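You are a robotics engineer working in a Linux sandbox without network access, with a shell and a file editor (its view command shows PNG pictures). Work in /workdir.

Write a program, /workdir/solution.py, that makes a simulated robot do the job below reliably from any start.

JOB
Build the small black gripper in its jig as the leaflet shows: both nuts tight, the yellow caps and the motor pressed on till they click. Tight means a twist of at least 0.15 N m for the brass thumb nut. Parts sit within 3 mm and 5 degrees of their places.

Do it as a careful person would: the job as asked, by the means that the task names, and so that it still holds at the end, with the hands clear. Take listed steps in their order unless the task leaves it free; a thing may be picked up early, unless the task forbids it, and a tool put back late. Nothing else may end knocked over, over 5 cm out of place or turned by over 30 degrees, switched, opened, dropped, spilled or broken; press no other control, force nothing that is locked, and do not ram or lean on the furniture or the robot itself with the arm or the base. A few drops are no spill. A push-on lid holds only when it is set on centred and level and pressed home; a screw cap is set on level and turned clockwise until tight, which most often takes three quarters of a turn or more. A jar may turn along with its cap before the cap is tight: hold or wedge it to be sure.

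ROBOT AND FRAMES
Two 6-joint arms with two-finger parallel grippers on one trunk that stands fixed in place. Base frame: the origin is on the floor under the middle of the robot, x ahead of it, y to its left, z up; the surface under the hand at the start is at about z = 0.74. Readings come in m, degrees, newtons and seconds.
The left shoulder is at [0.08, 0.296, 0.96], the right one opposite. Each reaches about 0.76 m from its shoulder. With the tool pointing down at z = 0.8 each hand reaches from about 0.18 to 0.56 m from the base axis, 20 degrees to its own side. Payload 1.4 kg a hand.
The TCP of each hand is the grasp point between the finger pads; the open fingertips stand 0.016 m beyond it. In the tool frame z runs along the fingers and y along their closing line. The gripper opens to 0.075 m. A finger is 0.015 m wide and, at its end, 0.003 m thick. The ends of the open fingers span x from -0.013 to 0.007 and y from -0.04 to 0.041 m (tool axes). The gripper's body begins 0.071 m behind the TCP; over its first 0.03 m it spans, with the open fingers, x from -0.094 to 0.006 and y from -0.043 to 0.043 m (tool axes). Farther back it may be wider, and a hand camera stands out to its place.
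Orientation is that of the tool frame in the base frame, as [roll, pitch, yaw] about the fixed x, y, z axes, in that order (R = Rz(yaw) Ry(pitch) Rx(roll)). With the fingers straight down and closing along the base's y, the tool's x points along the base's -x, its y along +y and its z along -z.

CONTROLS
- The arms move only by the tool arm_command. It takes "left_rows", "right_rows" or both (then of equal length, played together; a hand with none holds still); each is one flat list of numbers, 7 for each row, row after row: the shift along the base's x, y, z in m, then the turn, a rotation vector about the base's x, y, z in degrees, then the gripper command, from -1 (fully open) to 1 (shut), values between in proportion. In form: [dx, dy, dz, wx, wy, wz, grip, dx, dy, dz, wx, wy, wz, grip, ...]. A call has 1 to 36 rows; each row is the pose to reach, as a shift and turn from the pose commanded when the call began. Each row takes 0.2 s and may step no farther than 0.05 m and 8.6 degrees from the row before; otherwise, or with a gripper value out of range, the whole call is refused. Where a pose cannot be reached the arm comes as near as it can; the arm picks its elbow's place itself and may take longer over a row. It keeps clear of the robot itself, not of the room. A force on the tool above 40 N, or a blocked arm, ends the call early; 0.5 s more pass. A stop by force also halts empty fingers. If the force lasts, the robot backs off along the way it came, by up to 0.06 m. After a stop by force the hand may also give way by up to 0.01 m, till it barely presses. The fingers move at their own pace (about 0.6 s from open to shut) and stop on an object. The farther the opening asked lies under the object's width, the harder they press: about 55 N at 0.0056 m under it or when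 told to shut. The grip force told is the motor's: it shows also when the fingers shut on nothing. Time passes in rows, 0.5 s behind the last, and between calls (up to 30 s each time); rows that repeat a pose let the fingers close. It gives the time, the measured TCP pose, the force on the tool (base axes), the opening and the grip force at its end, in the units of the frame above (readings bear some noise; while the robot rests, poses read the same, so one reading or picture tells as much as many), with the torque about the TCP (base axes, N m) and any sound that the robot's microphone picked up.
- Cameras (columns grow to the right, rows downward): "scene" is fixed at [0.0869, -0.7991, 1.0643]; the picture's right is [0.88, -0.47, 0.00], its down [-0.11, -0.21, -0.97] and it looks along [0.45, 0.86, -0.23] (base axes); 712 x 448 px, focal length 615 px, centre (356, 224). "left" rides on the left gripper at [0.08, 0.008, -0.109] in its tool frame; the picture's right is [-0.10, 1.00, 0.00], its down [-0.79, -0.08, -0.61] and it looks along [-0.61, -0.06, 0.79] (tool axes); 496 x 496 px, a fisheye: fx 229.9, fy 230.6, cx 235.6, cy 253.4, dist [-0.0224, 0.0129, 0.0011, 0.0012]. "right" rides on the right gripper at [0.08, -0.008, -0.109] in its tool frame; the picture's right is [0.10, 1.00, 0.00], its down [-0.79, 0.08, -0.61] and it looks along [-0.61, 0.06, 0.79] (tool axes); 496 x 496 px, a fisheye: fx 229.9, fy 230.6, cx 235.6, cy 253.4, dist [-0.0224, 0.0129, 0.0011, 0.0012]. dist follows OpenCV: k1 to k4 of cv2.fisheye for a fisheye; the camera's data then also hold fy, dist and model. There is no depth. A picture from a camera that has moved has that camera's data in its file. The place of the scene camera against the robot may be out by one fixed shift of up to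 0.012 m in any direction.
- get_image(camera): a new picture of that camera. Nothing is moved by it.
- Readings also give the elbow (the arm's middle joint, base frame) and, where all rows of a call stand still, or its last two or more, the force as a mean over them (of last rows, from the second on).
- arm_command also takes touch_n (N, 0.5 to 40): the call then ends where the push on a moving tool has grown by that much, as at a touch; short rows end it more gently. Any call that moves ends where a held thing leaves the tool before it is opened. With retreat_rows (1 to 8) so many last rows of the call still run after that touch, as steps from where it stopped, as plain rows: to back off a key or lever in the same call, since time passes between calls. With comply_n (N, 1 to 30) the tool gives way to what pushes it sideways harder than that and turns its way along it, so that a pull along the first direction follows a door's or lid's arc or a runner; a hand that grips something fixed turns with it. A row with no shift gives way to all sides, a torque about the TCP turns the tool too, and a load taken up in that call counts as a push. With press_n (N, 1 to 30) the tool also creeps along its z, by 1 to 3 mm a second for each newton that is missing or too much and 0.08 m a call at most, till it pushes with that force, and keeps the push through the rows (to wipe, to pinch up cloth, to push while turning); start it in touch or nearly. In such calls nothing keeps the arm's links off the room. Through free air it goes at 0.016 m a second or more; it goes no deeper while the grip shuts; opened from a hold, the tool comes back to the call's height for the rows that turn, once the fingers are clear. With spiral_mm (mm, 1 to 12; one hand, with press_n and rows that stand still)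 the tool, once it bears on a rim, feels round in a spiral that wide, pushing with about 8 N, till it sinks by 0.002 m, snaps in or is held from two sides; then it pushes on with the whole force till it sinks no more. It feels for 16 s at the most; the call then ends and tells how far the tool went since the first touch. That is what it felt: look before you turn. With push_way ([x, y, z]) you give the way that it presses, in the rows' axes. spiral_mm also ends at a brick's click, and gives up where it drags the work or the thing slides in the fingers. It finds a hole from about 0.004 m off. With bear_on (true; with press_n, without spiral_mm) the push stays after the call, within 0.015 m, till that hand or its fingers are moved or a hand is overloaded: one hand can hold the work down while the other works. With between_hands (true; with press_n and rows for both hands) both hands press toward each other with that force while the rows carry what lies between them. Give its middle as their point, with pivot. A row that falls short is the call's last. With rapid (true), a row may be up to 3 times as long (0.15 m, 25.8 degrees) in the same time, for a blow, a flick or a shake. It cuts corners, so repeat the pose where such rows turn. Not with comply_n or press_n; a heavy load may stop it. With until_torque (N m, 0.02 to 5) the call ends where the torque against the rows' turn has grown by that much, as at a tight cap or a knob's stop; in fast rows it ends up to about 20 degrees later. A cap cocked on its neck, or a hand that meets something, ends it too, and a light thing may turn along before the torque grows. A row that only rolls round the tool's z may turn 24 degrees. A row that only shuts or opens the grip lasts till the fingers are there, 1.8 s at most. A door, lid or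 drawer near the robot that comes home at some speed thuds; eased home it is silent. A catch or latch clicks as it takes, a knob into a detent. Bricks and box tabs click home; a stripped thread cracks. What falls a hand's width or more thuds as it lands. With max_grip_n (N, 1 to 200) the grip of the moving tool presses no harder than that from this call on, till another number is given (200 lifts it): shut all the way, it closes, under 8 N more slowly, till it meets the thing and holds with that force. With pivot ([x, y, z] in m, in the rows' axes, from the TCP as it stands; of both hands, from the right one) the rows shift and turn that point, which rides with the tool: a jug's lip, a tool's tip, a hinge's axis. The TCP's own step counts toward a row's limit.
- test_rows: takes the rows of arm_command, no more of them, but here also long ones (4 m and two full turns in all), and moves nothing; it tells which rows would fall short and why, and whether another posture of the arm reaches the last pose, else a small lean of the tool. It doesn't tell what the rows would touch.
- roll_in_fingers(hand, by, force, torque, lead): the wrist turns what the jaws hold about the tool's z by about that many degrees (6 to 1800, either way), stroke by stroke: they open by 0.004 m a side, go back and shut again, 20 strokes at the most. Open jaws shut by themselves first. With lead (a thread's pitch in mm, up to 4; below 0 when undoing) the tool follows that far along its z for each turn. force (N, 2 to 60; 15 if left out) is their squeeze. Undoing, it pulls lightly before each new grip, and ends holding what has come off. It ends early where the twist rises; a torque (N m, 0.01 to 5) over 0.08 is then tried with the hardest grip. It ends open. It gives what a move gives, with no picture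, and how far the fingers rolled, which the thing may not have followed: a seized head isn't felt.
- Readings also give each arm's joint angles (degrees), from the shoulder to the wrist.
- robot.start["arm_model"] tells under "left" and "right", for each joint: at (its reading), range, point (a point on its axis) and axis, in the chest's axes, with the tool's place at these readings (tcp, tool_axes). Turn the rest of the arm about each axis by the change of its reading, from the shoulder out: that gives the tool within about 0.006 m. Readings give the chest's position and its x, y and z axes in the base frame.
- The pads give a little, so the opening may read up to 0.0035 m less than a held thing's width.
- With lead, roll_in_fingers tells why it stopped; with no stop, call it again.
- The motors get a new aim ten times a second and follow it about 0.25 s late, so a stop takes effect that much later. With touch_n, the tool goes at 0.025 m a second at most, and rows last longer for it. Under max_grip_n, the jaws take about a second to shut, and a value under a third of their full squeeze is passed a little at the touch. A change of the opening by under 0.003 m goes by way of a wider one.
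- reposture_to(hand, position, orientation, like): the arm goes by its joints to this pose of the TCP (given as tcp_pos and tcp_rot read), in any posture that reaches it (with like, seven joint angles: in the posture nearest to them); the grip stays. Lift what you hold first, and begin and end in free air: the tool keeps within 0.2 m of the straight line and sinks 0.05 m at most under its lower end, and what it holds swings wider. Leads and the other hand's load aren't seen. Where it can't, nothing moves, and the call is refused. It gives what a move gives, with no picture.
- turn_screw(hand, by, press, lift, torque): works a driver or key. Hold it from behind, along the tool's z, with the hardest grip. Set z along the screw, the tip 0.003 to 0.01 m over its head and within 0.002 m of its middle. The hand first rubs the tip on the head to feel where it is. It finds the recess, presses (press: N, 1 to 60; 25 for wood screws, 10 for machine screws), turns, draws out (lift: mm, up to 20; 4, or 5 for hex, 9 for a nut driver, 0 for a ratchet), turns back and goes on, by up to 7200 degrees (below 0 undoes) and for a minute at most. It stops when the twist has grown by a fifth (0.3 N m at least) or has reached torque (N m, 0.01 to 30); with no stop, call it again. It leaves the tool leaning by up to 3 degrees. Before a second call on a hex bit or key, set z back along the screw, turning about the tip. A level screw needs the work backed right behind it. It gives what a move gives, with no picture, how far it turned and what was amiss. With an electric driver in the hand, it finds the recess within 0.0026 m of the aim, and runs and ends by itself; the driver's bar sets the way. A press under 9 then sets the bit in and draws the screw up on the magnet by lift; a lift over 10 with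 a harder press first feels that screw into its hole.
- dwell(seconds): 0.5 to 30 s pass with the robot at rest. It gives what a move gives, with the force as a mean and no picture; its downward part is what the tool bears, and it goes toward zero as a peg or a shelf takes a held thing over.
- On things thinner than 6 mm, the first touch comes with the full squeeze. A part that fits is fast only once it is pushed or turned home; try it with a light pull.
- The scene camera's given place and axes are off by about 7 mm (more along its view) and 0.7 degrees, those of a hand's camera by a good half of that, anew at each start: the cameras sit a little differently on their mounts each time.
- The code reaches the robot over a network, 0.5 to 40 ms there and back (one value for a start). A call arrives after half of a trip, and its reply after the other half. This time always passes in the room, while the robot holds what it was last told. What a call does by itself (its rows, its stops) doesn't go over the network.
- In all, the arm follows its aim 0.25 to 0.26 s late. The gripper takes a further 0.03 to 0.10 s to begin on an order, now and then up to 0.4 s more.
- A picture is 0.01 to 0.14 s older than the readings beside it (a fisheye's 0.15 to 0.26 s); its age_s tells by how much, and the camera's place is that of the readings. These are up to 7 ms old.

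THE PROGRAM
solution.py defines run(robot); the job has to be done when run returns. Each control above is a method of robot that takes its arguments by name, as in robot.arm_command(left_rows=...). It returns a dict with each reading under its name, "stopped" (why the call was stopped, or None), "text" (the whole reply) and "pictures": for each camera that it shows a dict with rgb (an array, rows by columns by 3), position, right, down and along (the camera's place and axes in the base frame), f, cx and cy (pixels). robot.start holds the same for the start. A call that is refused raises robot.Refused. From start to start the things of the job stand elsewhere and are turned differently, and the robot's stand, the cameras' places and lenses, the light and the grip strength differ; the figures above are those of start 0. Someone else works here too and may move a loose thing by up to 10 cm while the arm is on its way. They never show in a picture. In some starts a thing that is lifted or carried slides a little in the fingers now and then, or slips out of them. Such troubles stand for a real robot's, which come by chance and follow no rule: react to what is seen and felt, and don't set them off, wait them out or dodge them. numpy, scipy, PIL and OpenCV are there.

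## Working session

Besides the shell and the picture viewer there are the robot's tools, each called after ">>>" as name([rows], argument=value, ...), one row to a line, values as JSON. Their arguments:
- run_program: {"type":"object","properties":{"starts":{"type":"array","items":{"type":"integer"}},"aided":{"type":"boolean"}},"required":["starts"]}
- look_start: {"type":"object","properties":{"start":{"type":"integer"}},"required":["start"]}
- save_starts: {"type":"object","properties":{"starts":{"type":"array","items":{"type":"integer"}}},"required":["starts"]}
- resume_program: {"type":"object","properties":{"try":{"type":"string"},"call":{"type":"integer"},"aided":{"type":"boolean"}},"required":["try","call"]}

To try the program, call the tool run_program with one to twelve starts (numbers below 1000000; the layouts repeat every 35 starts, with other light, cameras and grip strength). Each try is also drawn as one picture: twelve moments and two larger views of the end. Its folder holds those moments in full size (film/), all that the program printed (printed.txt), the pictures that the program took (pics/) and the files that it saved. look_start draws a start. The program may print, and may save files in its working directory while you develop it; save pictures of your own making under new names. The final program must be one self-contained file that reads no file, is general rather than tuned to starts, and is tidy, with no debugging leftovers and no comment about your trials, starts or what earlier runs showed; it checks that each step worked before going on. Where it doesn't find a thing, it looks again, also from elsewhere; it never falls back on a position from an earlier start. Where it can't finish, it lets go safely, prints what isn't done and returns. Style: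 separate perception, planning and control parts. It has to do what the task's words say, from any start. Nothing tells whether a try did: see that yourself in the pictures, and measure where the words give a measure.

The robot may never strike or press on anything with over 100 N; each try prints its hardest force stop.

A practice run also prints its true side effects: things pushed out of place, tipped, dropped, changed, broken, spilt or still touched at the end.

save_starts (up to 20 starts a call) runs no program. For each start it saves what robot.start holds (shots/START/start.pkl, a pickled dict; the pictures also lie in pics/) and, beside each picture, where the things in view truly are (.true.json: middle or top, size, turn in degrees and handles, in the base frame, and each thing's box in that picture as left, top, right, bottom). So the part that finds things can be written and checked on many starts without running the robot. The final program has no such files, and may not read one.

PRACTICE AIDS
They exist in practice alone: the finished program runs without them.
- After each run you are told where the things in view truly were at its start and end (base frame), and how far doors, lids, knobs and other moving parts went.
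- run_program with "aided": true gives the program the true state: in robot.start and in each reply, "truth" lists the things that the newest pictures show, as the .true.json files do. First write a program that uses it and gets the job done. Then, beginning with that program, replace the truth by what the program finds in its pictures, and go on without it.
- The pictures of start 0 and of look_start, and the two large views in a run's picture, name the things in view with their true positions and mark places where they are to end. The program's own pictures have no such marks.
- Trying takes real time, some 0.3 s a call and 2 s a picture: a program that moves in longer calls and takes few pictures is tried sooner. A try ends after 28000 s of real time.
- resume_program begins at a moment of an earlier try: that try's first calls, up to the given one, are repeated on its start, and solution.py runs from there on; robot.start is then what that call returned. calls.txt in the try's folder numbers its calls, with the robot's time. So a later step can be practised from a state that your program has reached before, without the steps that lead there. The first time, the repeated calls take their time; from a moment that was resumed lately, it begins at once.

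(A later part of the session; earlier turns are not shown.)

View /tmp/a.png

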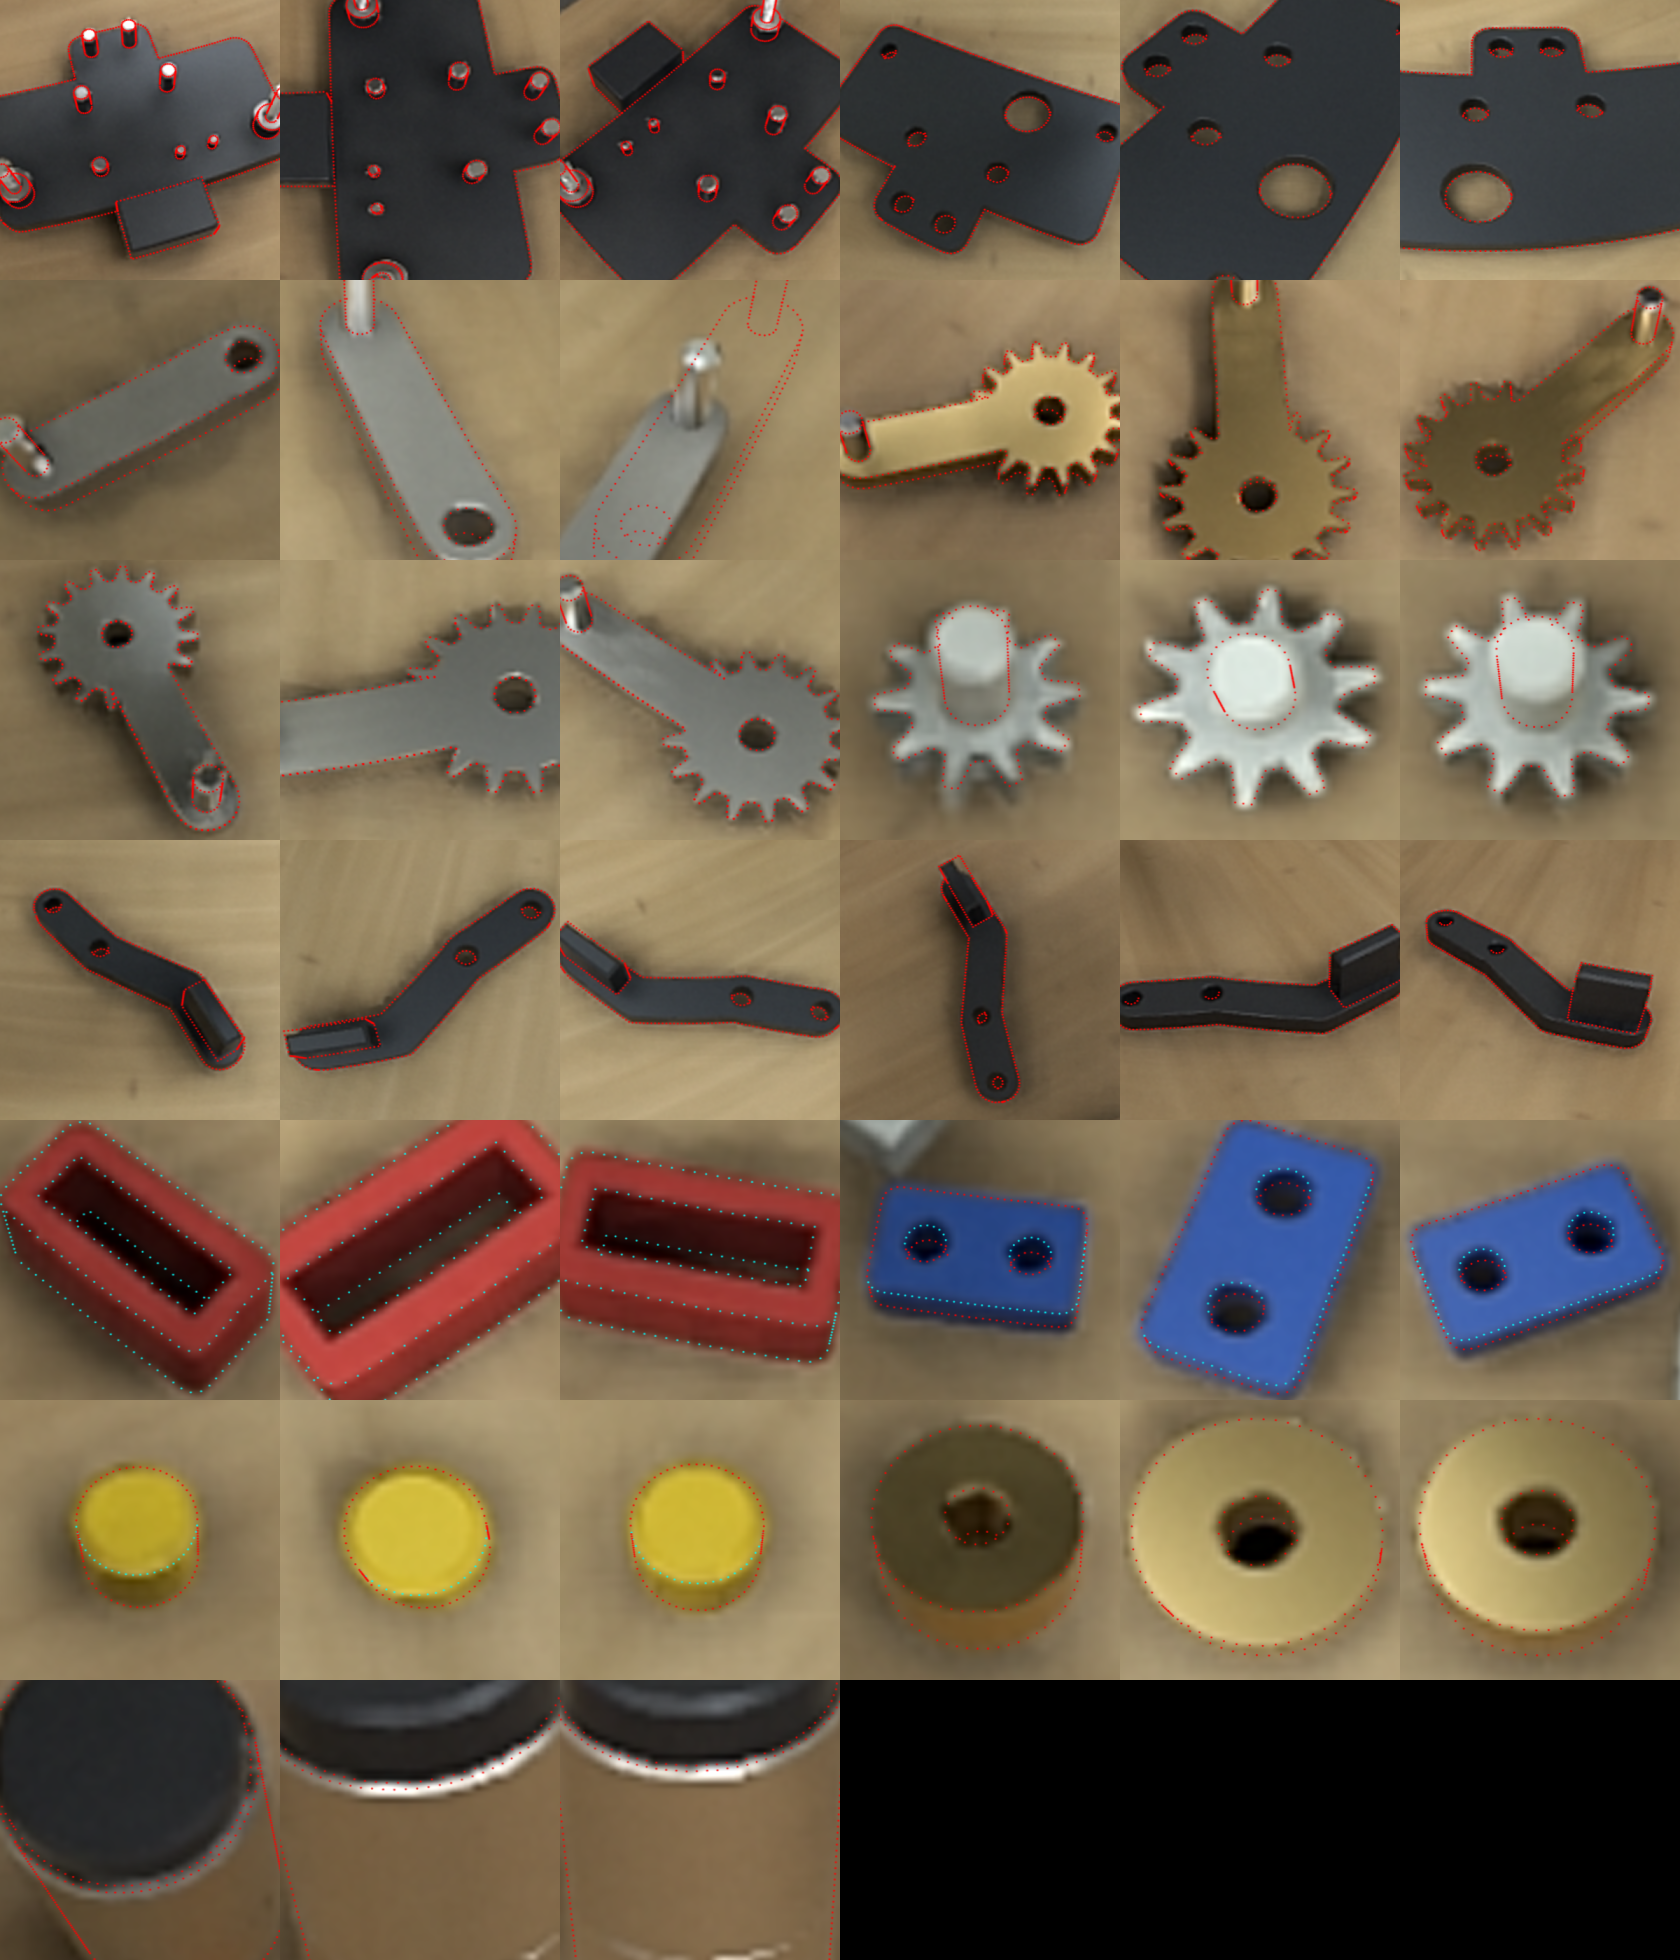

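```bash
cd /workdir && ls && ls dev src runs && cat src/a_geometry.py src/b_shape.py
```

```text
dev
pics
runs
shots
solution.py
src
start0
dev:
fitjig.py
fitkin.py
fitkin2.py
fitkin3.py
fitparts.py
intr.py
kin0.py
m.py
rect0.py
util0.py

runs:
002_start0
003_start9
004_start0

src:
a_geometry.py
b_shape.py
d_vision.py
"""Builds the link gripper in its jig, step by step as the leaflet shows.

The file has five parts: geometry, models of the things, perception, planning and control.
Poses are 4 x 4 matrices in metres. The things' drawings are in millimetres, in the jig's
axes: x to the right, y towards the gripper's finger tips, z up.
"""
import itertools

import cv2
import numpy as np
from scipy import ndimage
from scipy.spatial import ConvexHull
from scipy.spatial.transform import Rotation

# ======================================================================================
# Geometry
# ======================================================================================

MM = 0.001
DEG = np.pi / 180
UP = np.array([0.0, 0.0, 1.0])
HANDS = ("left", "right")
OTHER = {"left": "right", "right": "left"}
OUTWARD = {"left": 1.0, "right": -1.0}


def rot_x(angle):
    c, s = np.cos(angle), np.sin(angle)
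    return np.array([[1, 0, 0], [0, c, -s], [0, s, c]])


def rot_y(angle):
    c, s = np.cos(angle), np.sin(angle)
    return np.array([[c, 0, s], [0, 1, 0], [-s, 0, c]])


def rot_z(angle):
    c, s = np.cos(angle), np.sin(angle)
    return np.array([[c, -s, 0], [s, c, 0], [0, 0, 1]])


def rot_of(vector):
    return cv2.Rodrigues(np.asarray(vector, float))[0]


def vector_of(rotation):
    return Rotation.from_matrix(rotation).as_rotvec()


def pose(position=(0, 0, 0), rotation=None):
    matrix = np.eye(4)
    matrix[:3, 3] = position
    if rotation is not None:
        matrix[:3, :3] = rotation
    return matrix


def flat_pose(x, y, z, yaw=0.0):
    return pose((x, y, z), rot_z(yaw))


def inverse(matrix):
    return pose(-matrix[:3, :3].T @ matrix[:3, 3], matrix[:3, :3].T)


def apply(matrix, points):
    return np.asarray(points) @ matrix[:3, :3].T + matrix[:3, 3]


def nudged(matrix, step):
    """The pose shifted by step[:3] and turned about its own origin by step[3:], in outer axes."""
    return pose(matrix[:3, 3] + step[:3], rot_of(step[3:]) @ matrix[:3, :3])


def difference(to, since):
    """The step for which nudged(since, step) equals to."""
    return np.r_[to[:3, 3] - since[:3, 3], vector_of(to[:3, :3] @ since[:3, :3].T)]


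def raised(matrix, height):
    return pose(matrix[:3, 3] + height * UP, matrix[:3, :3])


def yaw_of(matrix):
    return np.arctan2(matrix[1, 0] - matrix[0, 1], matrix[0, 0] + matrix[1, 1])


def tilt_of(matrix):
    return np.arccos(np.clip(matrix[2, 2], -1, 1))


def wrapped(angle, period=2 * np.pi):
    return (angle + period / 2) % period - period / 2


def length(vectors):
    return np.linalg.norm(vectors, axis=-1)


def unit(vectors):
    return vectors / (length(vectors)[..., None] + 1e-12)


# ======================================================================================
# Models of the things
# ======================================================================================


def arc(centre, radius, start, end, step=15):
    angles = np.linspace(start, end, max(2, round(abs(end - start) / step) + 1)) * DEG
    return np.asarray(centre) + radius * np.c_[np.cos(angles), np.sin(angles)]


def circle(centre, diameter):
    return arc(centre, diameter / 2, 0, 350, 10)


def rounded(corners, radii):
    """A polygon whose corners are rounded off with the given radii."""
    corners, points = np.asarray(corners, float), []
    for i, radius in enumerate(np.broadcast_to(radii, len(corners))):
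        before = unit(corners[i] - corners[i - 1])
        after = unit(corners[(i + 1) % len(corners)] - corners[i])
        turn = np.arctan2(before[0] * after[1] - before[1] * after[0], before @ after)
        inward = np.sign(turn) * np.array([-before[1], before[0]])
        centre = corners[i] + radius * (inward - before * abs(np.tan(turn / 2)))
        start = np.arctan2(-inward[1], -inward[0]) / DEG
        points += list(arc(centre, radius, start, start + turn / DEG)) if radius else [corners[i]]
    return np.array(points)


def box(x0, y0, x1, y1, radius=0):
    return rounded([(x0, y0), (x1, y0), (x1, y1), (x0, y1)], radius)


def mirrored(outline):
    return (np.asarray(outline) * (-1, 1))[::-1]


def teeth(count, root, tip, foot_width, tip_width, phase):
    """The outline of a spur gear, with one tooth at the angle phase (degrees)."""
    flank = np.array([(root, -foot_width / 2, 0), (tip, -tip_width / 2, 0),
                      (tip, tip_width / 2, 0), (root, foot_width / 2, 0)])
    return np.vstack([flank @ rot_z((phase + 360 * i / count) * DEG).T for i in range(count)])[:, :2]


class Solid:
    """An upright prism: a counter-clockwise outline with holes, between two heights (mm)."""

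    def __init__(self, material, bottom, top, outline, holes=(), spacing=1.2):
        self.material, self.bottom, self.top, self.spacing = material, bottom, top, spacing
        self.outline, self.holes = np.asarray(outline, float), list(holes)

    def mirror(self):
        return Solid(self.material, self.bottom, self.top, mirrored(self.outline),
                     [mirrored(hole) for hole in self.holes], self.spacing)

    def loops(self):
        return [self.outline] + [hole[::-1] for hole in self.holes]


class Edges:
    """Sample points on a thing's edges: place, direction, outward side and material."""

    def __init__(self, points, tangents, outward, materials):
        self.points, self.tangents, self.outward, self.materials = points, tangents, outward, materials

    def __len__(self):
        return len(self.points)

    def __getitem__(self, chosen):
        return Edges(self.points[chosen], self.tangents[chosen], self.outward[chosen], self.materials[chosen])


class Shape:
    """A rigid thing made of solids. It tells which edges a camera sees and what it hides."""

    CELL = 0.25 * MM

    def __init__(self, solids):
        self.solids = solids
        corners = np.vstack([solid.outline for solid in solids])
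        self.low = np.r_[corners.min(0) - 1, min(solid.bottom for solid in solids)] * MM
        self.high = np.r_[corners.max(0) + 1, max(solid.top for solid in solids)] * MM
        self.middle = (self.low + self.high) / 2
        self.radius = length(corners * MM - self.middle[:2]).max()
        self._sample_edges()
        self._draw_heights()

    def _sample_edges(self):
        """Each sample has the normals of the two faces that meet in it."""
        rows = []
        for solid in self.solids:
            if solid.material is None:
                continue
            material = MATERIALS.index(solid.material)
            for loop in solid.loops():
                sides = np.roll(loop, -1, 0) - loop
                ends = np.cumsum(length(sides))
                along = np.c_[unit(sides), np.zeros(len(loop))]
                normals = np.cross(along, UP)
                count = round(ends[-1] / solid.spacing)
                for distance in (np.arange(count) + 0.5) * ends[-1] / count:
                    i = np.searchsorted(ends, distance)
                    x, y = loop[i] + sides[i] - (ends[i] - distance) * along[i, :2]
                    rows.append((x, y, solid.top, *along[i], *normals[i], *UP, material))
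                    rows.append((x, y, solid.bottom, *along[i], *normals[i], *-UP, material))
                for i in np.flatnonzero(np.cross(np.roll(along, 1, 0), along)[:, 2] > 0):
                    for z in np.arange(solid.bottom + 1, solid.top - 0.9, solid.spacing):
                        rows.append((*loop[i], z, *UP, *normals[i - 1], *normals[i], material))
        rows = np.array(rows)
        self.points, self.tangents = rows[:, :3] * MM, rows[:, 3:6]
        self.faces, self.materials = (rows[:, 6:9], rows[:, 9:12]), rows[:, 12].astype(int)

    def _draw_heights(self):
        size = np.ceil((self.high - self.low)[:2] / self.CELL).astype(int) + 1
        self.heights = np.full(size, self.low[2] - MM, np.float32)
        for solid in sorted(self.solids, key=lambda solid: solid.top):
            mask = np.zeros(size, np.uint8)
            loops = [(loop * MM - self.low[:2])[:, ::-1] / self.CELL for loop in solid.loops()]
            cv2.fillPoly(mask, [np.round(loop).astype(np.int32) for loop in loops], 1)
            self.heights[cv2.erode(mask, np.ones((3, 3))) > 0] = solid.top * MM

    def height_at(self, points):
        cells = np.round((points[..., :2] - self.low[:2]) / self.CELL).astype(int)
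        cells = np.clip(cells, 0, np.array(self.heights.shape) - 1)
        return self.heights[cells[..., 0], cells[..., 1]]

    def edges_from(self, eye):
        """The outlines, and the creases round the top faces, that are turned to the eye."""
        first, second = (np.sum((eye - self.points) * face, 1) > 0 for face in self.faces)
        crease = first & second & (self.faces[1][:, 2] > 0.5)
        outward = np.where(crease[:, None], self.faces[0] - UP, self.faces[0] + self.faces[1])
        materials = np.where(crease, CREASE_OF[self.materials], self.materials)
        edges = Edges(self.points, self.tangents, outward, materials)
        edges = edges[((first != second) | crease) & (materials >= 0)]
        return edges[~self.hides(edges.points + 0.3 * MM * unit(self._lift(edges)), eye)]

    @staticmethod
    def _lift(edges):
        return np.c_[edges.outward[:, :2], np.abs(edges.outward[:, 2])]

    def hides(self, points, eye):
        """Which of the points (in this thing's frame) are hidden behind it from the eye."""
        rays = eye - points + 1e-9
        bounds = np.sort([(self.low - points) / rays, (self.high - points) / rays], axis=0)
        enter = np.maximum(bounds[0].max(1), 0.6 * MM / length(rays))
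        leave = np.minimum(bounds[1].min(1), 1.0)
        hidden = leave > enter
        if hidden.any():
            span = (leave - enter)[hidden]
            steps = np.linspace(0, 1, int(np.clip((span * length(rays[hidden])).max() / MM, 2, 70)))
            way = points[hidden, None] + (enter[hidden, None] + span[:, None] * steps)[..., None] * rays[hidden, None]
            hidden[hidden] = (self.height_at(way) - 0.2 * MM > way[..., 2]).any(1)
        return hidden


class Hulls:
    """Convex bodies that stand in a camera's way."""

    def __init__(self, corner_sets, margin):
        self.planes = [np.unique(ConvexHull(corners).equations.round(6), axis=0) for corners in corner_sets]
        self.margin = margin

    def hides(self, points, eye):
        hidden = np.zeros(len(points), bool)
        for planes in self.planes:
            start = points @ planes[:, :3].T + planes[:, 3] - self.margin
            rate = (eye - points) @ planes[:, :3].T + 1e-12
            enter = np.where(rate < 0, -start / rate, 0).max(1)
            leave = np.where(rate > 0, -start / rate, 1).min(1)
            hidden |= np.maximum(enter, 0) < np.minimum(leave, 1)
        return hidden


# For each material, the mix of red, green and blue that falls on leaving it. Bare metal
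# mirrors its surroundings, so any change of colour counts there.
EDGE_COLOURS = {
    "black": (-0.45, -0.35, -0.2), "green": (-1.2, 0.6, 0.0), "plate": (-0.6, 0.0, 1.0),
    "red": (0.6, -0.9, 0.0), "blue": (-0.6, 0.0, 0.5), "yellow": (0.2, 0.45, -0.95),
    "white": (0.0, 0.3, 0.7), "crease": (0.5, 0.5, 0.5), "metal": (0.0, 0.0, 0.0),
}
MATERIALS = list(EDGE_COLOURS)
METAL = MATERIALS.index("metal")
CREASES = {"red": "crease", "blue": "crease", "yellow": "crease", "metal": "metal"}
CREASE_OF = np.array([MATERIALS.index(CREASES[name]) if name in CREASES else -1 for name in MATERIALS])
```

```bash
cd /workdir && cat src/d_vision.py && cat dev/kin0.py dev/util0.py
```

```text
# ======================================================================================
# Perception: fitting the models to the pictures
# ======================================================================================


def sample(image, pixels):
    """The image's values at sub-pixel places, given as an array of shape (rows, columns, 2)."""
    return cv2.remap(image, pixels.astype(np.float32), None, cv2.INTER_LINEAR)


class View:
    """One picture of a hand camera, with the fisheye's model and the colour gradients."""

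    FIELD = 246.0

    def __init__(self, picture):
        self.rgb = np.asarray(picture["rgb"])
        self.focal = np.array([picture["f"], picture["fy"]])
        self.centre = np.array([picture["cx"], picture["cy"]])
        self.distortion = np.r_[np.asarray(picture["dist"])[::-1], 1.0]
        self.gain = 140.0 / np.percentile(self.rgb[20:230, 100:380, 1], 70)
        self._gradients = {}

    def project(self, points):
        """Pixels of points that are given in the camera's frame."""
        off_axis = length(points[..., :2]) + 1e-12
        angle = np.arctan2(off_axis, points[..., 2])
        scale = angle * np.polyval(self.distortion, angle ** 2) / off_axis
        return self.centre + self.focal * scale[..., None] * points[..., :2]

    def rays(self, pixels):
        plane = (np.asarray(pixels, float) - self.centre) / self.focal
        angle = bent = length(plane)
        for _ in range(4):
            angle = bent / np.polyval(self.distortion, angle ** 2)
        return np.concatenate([unit(plane) * np.sin(angle)[..., None], np.cos(angle)[..., None]], -1)

    def shows(self, pixels):
        inside = (pixels > 4).all(-1) & (pixels < len(self.rgb) - 5).all(-1)
        return inside & (length(pixels - self.centre) < self.FIELD)

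    def edge_strength(self, pixels, normals, materials, blur):
        """How well the picture at pixels (edges x trials x 2) looks like each edge."""
        if blur not in self._gradients:
            smooth = cv2.GaussianBlur(self.rgb.astype(np.float32), (0, 0), blur)
            scale = self.gain * np.hypot(blur, 0.9) / 8
            self._gradients[blur] = [cv2.Sobel(smooth, -1, *order, scale=scale) for order in ((1, 0), (0, 1))]
        across, down = self._gradients[blur]
        normals = normals.astype(np.float32)[:, None]
        fall = -(sample(across, pixels) * normals[..., :1] + sample(down, pixels) * normals[..., 1:])
        colours = np.array(list(EDGE_COLOURS.values()), np.float32)[materials]
        strength = np.einsum("nkc,nc->nk", fall, colours)
        metal = materials == METAL
        if metal.any():
            red, green, blue = np.moveaxis(fall[metal], -1, 0)
            strength[metal] = np.hypot(0.5 * red + 0.5 * green, 2.0 * blue - 1.4 * red)
        return np.maximum(strength, 0)


class Sighting:
    """The edges of one thing in one view. pose_of(x) is the thing's pose in the camera's frame."""

    def __init__(self, view, shape, pose_of, blockers=(), weight=1.0):
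        self.view, self.shape, self.pose_of = view, shape, pose_of
        self.blockers, self.weight = blockers, weight
        self.support, self.count = 0.0, 0

    def choose_edges(self, x):
        """Keeps the edges that are in sight; blockers are (thing, pose in the camera's frame)."""
        seen = self.pose_of(x)
        edges = self.shape.edges_from(inverse(seen)[:3, 3])
        edges = edges[self.view.shows(self.view.project(apply(seen, edges.points)))]
        for blocker, place in self.blockers:
            into = inverse(place)
            edges = edges[~blocker.hides(apply(into @ seen, edges.points), into[:3, 3])]
        self.edges, self.count = edges, len(edges)
        self.pixels = self.project(x)
        along = self.view.project(apply(seen, edges.points + MM * edges.tangents)) - self.pixels
        outward = self.view.project(apply(seen, edges.points + MM * edges.outward)) - self.pixels
        normals = unit(along[:, ::-1] * (1, -1))
        self.normals = normals * np.where(np.sum(normals * outward, 1) < 0, -1, 1)[:, None]
        self.share = np.clip(length(along) / 2, 0.05, 1.0)

    def project(self, x):
        return self.view.project(apply(self.pose_of(x), self.edges.points))

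    def slopes(self, x, scales):
        """How far each edge point moves in the picture for one unit of each unknown."""
        return np.stack([(self.project(x + 1e-3 * step) - self.pixels) * 1e3 for step in np.diag(scales)], -1)

    def find_candidates(self, reach):
        """The three strongest edges of the picture along each edge point's normal."""
        offsets = np.arange(-reach, reach + 0.1, 0.5)
        places = self.pixels[:, None] + offsets[:, None] * self.normals[:, None]
        profile = self.view.edge_strength(places, self.normals, self.edges.materials, 0.6)
        before, at, after = profile[:, :-4], profile[:, 2:-2], profile[:, 4:]
        peaks = np.where((at >= profile[:, 1:-3]) & (at > profile[:, 3:-1]), at, 0)
        exact = offsets[2:-2] + np.clip(0.5 * (after - before) / np.maximum(2 * at - before - after, 1e-3), -0.6, 0.6)
        best = np.argsort(-peaks, 1)[:, :3]
        self.found = np.take_along_axis(exact, best, 1)
        self.quality = clearness(np.take_along_axis(peaks, best, 1))

    def pull(self, moved, width):
        """For edge points moved so far: the way left to the picture's edge, and its weight."""
        gaps = self.found - moved[:, None]
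        liking = self.quality * np.exp(-0.5 * (gaps / width) ** 2)
        total = liking.sum(1) + 1e-9
        self.support = np.average(liking.max(1), weights=self.share)
        weights = self.weight * self.share * self.quality[np.arange(len(gaps)), liking.argmax(1)]
        return (liking * gaps).sum(1) / total, weights * total / (total + 0.15)


def clearness(strength):
    return strength ** 2 / (strength ** 2 + 5.0 ** 2)


def align(sightings, spread, start=None, reaches=(6, 3)):
    """Finds the unknowns x for which the models' edges lie on the pictures' edges.

    spread tells how far from zero each unknown is expected. Returns x and the information
    matrix that the pictures give about it.
    """
    spread = np.asarray(spread, float)
    x = np.zeros(len(spread)) if start is None else np.array(start, float)
    information = np.zeros((len(x), len(x)))
    for reach in reaches:
        for sighting in sightings:
            sighting.choose_edges(x)
        used = [sighting for sighting in sightings if sighting.count >= 6]
        slopes = [np.einsum("nck,nc->nk", sighting.slopes(x, spread), sighting.normals) for sighting in used]
        for sighting in used:
            sighting.find_candidates(reach + 1)
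        step = np.zeros(len(x))
        for width in np.geomspace(reach / 2.5, max(0.7, reach / 6), 8):
            information, gradient = np.zeros_like(information), -(x / spread + step)
            for sighting, slope in zip(used, slopes):
                gaps, weights = sighting.pull(slope @ step, width)
                weighted = slope.T * weights / width ** 2
                information += weighted @ slope
                gradient += weighted @ gaps
            step += np.linalg.solve(information + np.eye(len(x)), gradient)
        x += step * spread
    return x, information / np.outer(spread, spread)


def sweep(sightings, start, steps, blur=1.2, most=130):
    """Tries all the given steps from start. Returns the best unknowns and their score."""
    scores, total = np.zeros(len(steps)), 1e-9
    for sighting in sightings:
        sighting.choose_edges(start)
        if sighting.count < 6:
            continue
        some = np.random.default_rng(0).permutation(sighting.count)[:most]
        slopes = sighting.slopes(start, np.full(len(start), 0.01))[some] * 100
        places = sighting.pixels[some, None] + np.swapaxes(slopes @ steps.T, 1, 2)
        strength = sighting.view.edge_strength(places, sighting.normals[some], sighting.edges.materials[some], blur)
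        scores += sighting.share[some] @ (strength / (strength + 8.0))
        total += sighting.share[some].sum()
    return start + steps[scores.argmax()], scores.max() / total


def lattice(*axes):
    """All combinations of steps; each axis is (half range, pitch), or None to stay."""
    ranges = [[0.0] if axis is None else axis[1] * np.arange(-round(axis[0] / axis[1]), round(axis[0] / axis[1]) + 1)
              for axis in axes]
    return np.array(list(itertools.product(*ranges)))


import numpy as np, pickle, time
from scipy.spatial.transform import Rotation as Rot
SIDE={'left':-1.,'right':1.}
LIM=np.radians([[-140,140],[-88,118],[15,175],[-88,88],[-88,88],[-118,118]])
def rx(a): c,s=np.cos(a),np.sin(a); return np.array([[1,0,0],[0,c,-s],[0,s,c]])
def ry(a): c,s=np.cos(a),np.sin(a); return np.array([[c,0,s],[0,1,0],[-s,0,c]])
def rz(a): c,s=np.cos(a),np.sin(a); return np.array([[c,-s,0],[s,c,0],[0,0,1]])
def pose(R=None,p=(0,0,0)):
    T=np.eye(4)
    if R is not None: T[:3,:3]=R
    T[:3,3]=p; return T
def inv(T): return pose(T[:3,:3].T,-T[:3,:3].T@T[:3,3])
def base(h): return np.array([0.06,-0.3*SIDE[h],0.9602])
def fk(h,a):
    R=rz(a[0]); p=base(h)+R@[0.02,0,0]
    R=R@ry(a[1]); p=p+R@[0,0,0.264]
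    R=R@ry(a[2]); p=p+R@[-0.06,0,0.245]
    R=R@ry(a[3]); p=p+R@[0,0,0.074]
    R=R@rx(a[4])@rz(a[5]); p=p+R@[0.044,0,0.1663]
    return pose(R,p)
L2=np.hypot(0.245,0.06); B2=np.arctan2(0.06,0.245)
def ik(h,T,margin=2):
    R=T[:3,:3]; W=T[:3,3]-R@[0.044,0,0.1663]-base(h)
    az=np.arctan2(W[1],W[0]); M=rz(-az)@R; z=M[:,2]
    a5=np.arcsin(-z[1]); t=np.arctan2(z[0],z[2])%(2*np.pi)
    N=(ry(t)@rx(a5)).T@M; a6=np.arctan2(N[1,0],N[0,0])
    r=np.hypot(W[0],W[1])-0.02-0.074*np.sin(t); zz=W[2]-0.074*np.cos(t)
    c=(r*r+zz*zz-0.264**2-L2**2)/(2*0.264*L2)
    if abs(c)>1: return None
    e=np.arccos(c); q2=np.arctan2(r,zz)-np.arctan2(L2*np.sin(e),0.264+L2*np.cos(e)); q3=e+B2
    a=np.array([az,q2,q3,t-q2-q3,a5,a6])
    m=np.radians(margin)
    if (a<LIM[:,0]+m).any() or (a>LIM[:,1]-m).any(): return None
    return a
def tool(yaw,tilt,side=0):
    return rz(np.radians(yaw))@rx(np.radians(side))@ry(np.radians(180-tilt))
def read(o,h): return pose(Rot.from_euler('xyz',o[h+'_tcp_rot'],degrees=True).as_matrix(),o[h+'_tcp_pos'])
def joints(o,h):
    q=o[h+'_joint angles'];s=SIDE[h]
    return np.radians([s*q[0],q[1],q[3],q[4],s*(q[5]-90),s*q[6]])
class Bot:
    def __init__(s,robot):
        s.r=robot; s.last=robot.start; s.log=[]; s.moves=[]
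        s.cmd={h:read(s.last,h) for h in SIDE}; s.g={h:-1. for h in SIDE}
    def play(s,h,Ts,hold=0,**k):
        Ts=list(Ts)+[Ts[-1]]*hold
        while Ts:
            c=s.cmd[h]; part,Ts=Ts[:20],Ts[20:]; rows=[]
            for T in part: rows+=list(T[:3,3]-c[:3,3])+list(Rot.from_matrix(T[:3,:3]@c[:3,:3].T).as_rotvec(degrees=True))+[s.g[h]]
            t=time.time()
            o=s.r.arm_command(**{h+'_rows':[float(x) for x in rows]},**k)
            s.cmd[h]=part[-1]; s.last=o; o.pop('truth',None)
            s.moves.append((h,part[-1],o,time.time()-t,len(part)))
            e=np.linalg.norm(read(o,h)[:3,3]-part[-1][:3,3])
            if o['stopped'] or e>0.02:
                print('SHORT',h,e,o['stopped'],[l for l in o['text'].split('\n') if not l.startswith(('left_','right_','chest'))]); s.cmd[h]=read(o,h); break
        return o
    def go(s,h,T,hold=1):
        a0=ik(h,s.cmd[h],-3); a1=ik(h,T)
        if a0 is None: a0=joints(s.last,h)
        if a1 is None: print('unreachable',h,T[:3,3]); return None
        n=1
        while True:
            Ts=[fk(h,a0+(a1-a0)*i/n) for i in range(n+1)]; Ts[0]=s.cmd[h]
            if all(np.linalg.norm(A[:3,3]-B[:3,3])<0.04 and Rot.from_matrix(A[:3,:3].T@B[:3,:3]).magnitude()<np.radians(7) for A,B in zip(Ts,Ts[1:])): break
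            n+=1
        zmin=min(Ts[0][2,3],T[2,3])
        for X in Ts[1:-1]: X[2,3]=max(X[2,3],zmin)
        return s.play(h,Ts[1:],hold)
    def pic(s,h,tag):
        t=time.time(); o=s.r.get_image(camera=h)
        s.log.append(dict(tag=tag,hand=h,pic=o['pictures'][h],read={k:v for k,v in s.last.items() if k not in('pictures','text')},cmd=s.cmd.get(h),truth=o.get('truth'),dt=time.time()-t)); return o
    def save(s): pickle.dump(dict(log=s.log,moves=s.moves),open('log.pkl','wb'))
import sys;sys.path.insert(0,'/workdir/dev')
from kin0 import *
import cv2
np.set_printoptions(precision=4,suppress=True,linewidth=200)
def camT(p): 
    R=np.stack([p['right'],p['down'],p['along']],1);u,_,v=np.linalg.svd(R)
    return pose(u@v,p['position'])
K=(229.9,230.6,235.6,253.4);D=(-0.0224,0.0129,0.0011,0.0012)
def projc(X):
    r=np.hypot(X[...,0],X[...,1])+1e-12;t=np.arctan2(r,X[...,2]);t2=t*t
    d=t*(1+t2*(D[0]+t2*(D[1]+t2*(D[2]+t2*D[3]))))/r
    return np.stack([K[2]+K[0]*d*X[...,0],K[3]+K[1]*d*X[...,1]],-1)
def proj(T,P): return projc((np.asarray(P)-T[:3,3])@T[:3,:3])
def montage(ims,n,f='/tmp/a.png'):
    ims=list(ims)
    while len(ims)%n: ims.append(ims[0]*0)
    cv2.imwrite(f,np.vstack([np.hstack(ims[i:i+n]) for i in range(0,len(ims),n)]))
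def zoom(pic,T,c,size,n=320):
    d=np.asarray(c)-T[:3,3];z=d/np.linalg.norm(d);x=np.cross(z,[0,0,1.]);x/=np.linalg.norm(x);y=np.cross(z,x)
    u,v=np.meshgrid(np.linspace(-size/2,size/2,n),np.linspace(-size/2,size/2,n))
    m=proj(T,np.asarray(c)+u[...,None]*x+v[...,None]*y).astype('f4')
    return cv2.remap(pic['rgb'][...,::-1].copy(),m,None,cv2.INTER_LANCZOS4)
def topview(pic,T,c,half,res,grid=0.01):
    # picture: up = +x, right = -y
    X,Y=np.meshgrid(np.arange(half[0],-half[0],-res),np.arange(half[1],-half[1],-res),indexing='ij')
    m=proj(T,np.stack([X+c[0],Y+c[1],0*X+c[2]],-1)).astype('f4')
    return cv2.remap(pic['rgb'][...,::-1].copy(),m,None,cv2.INTER_LANCZOS4)
```

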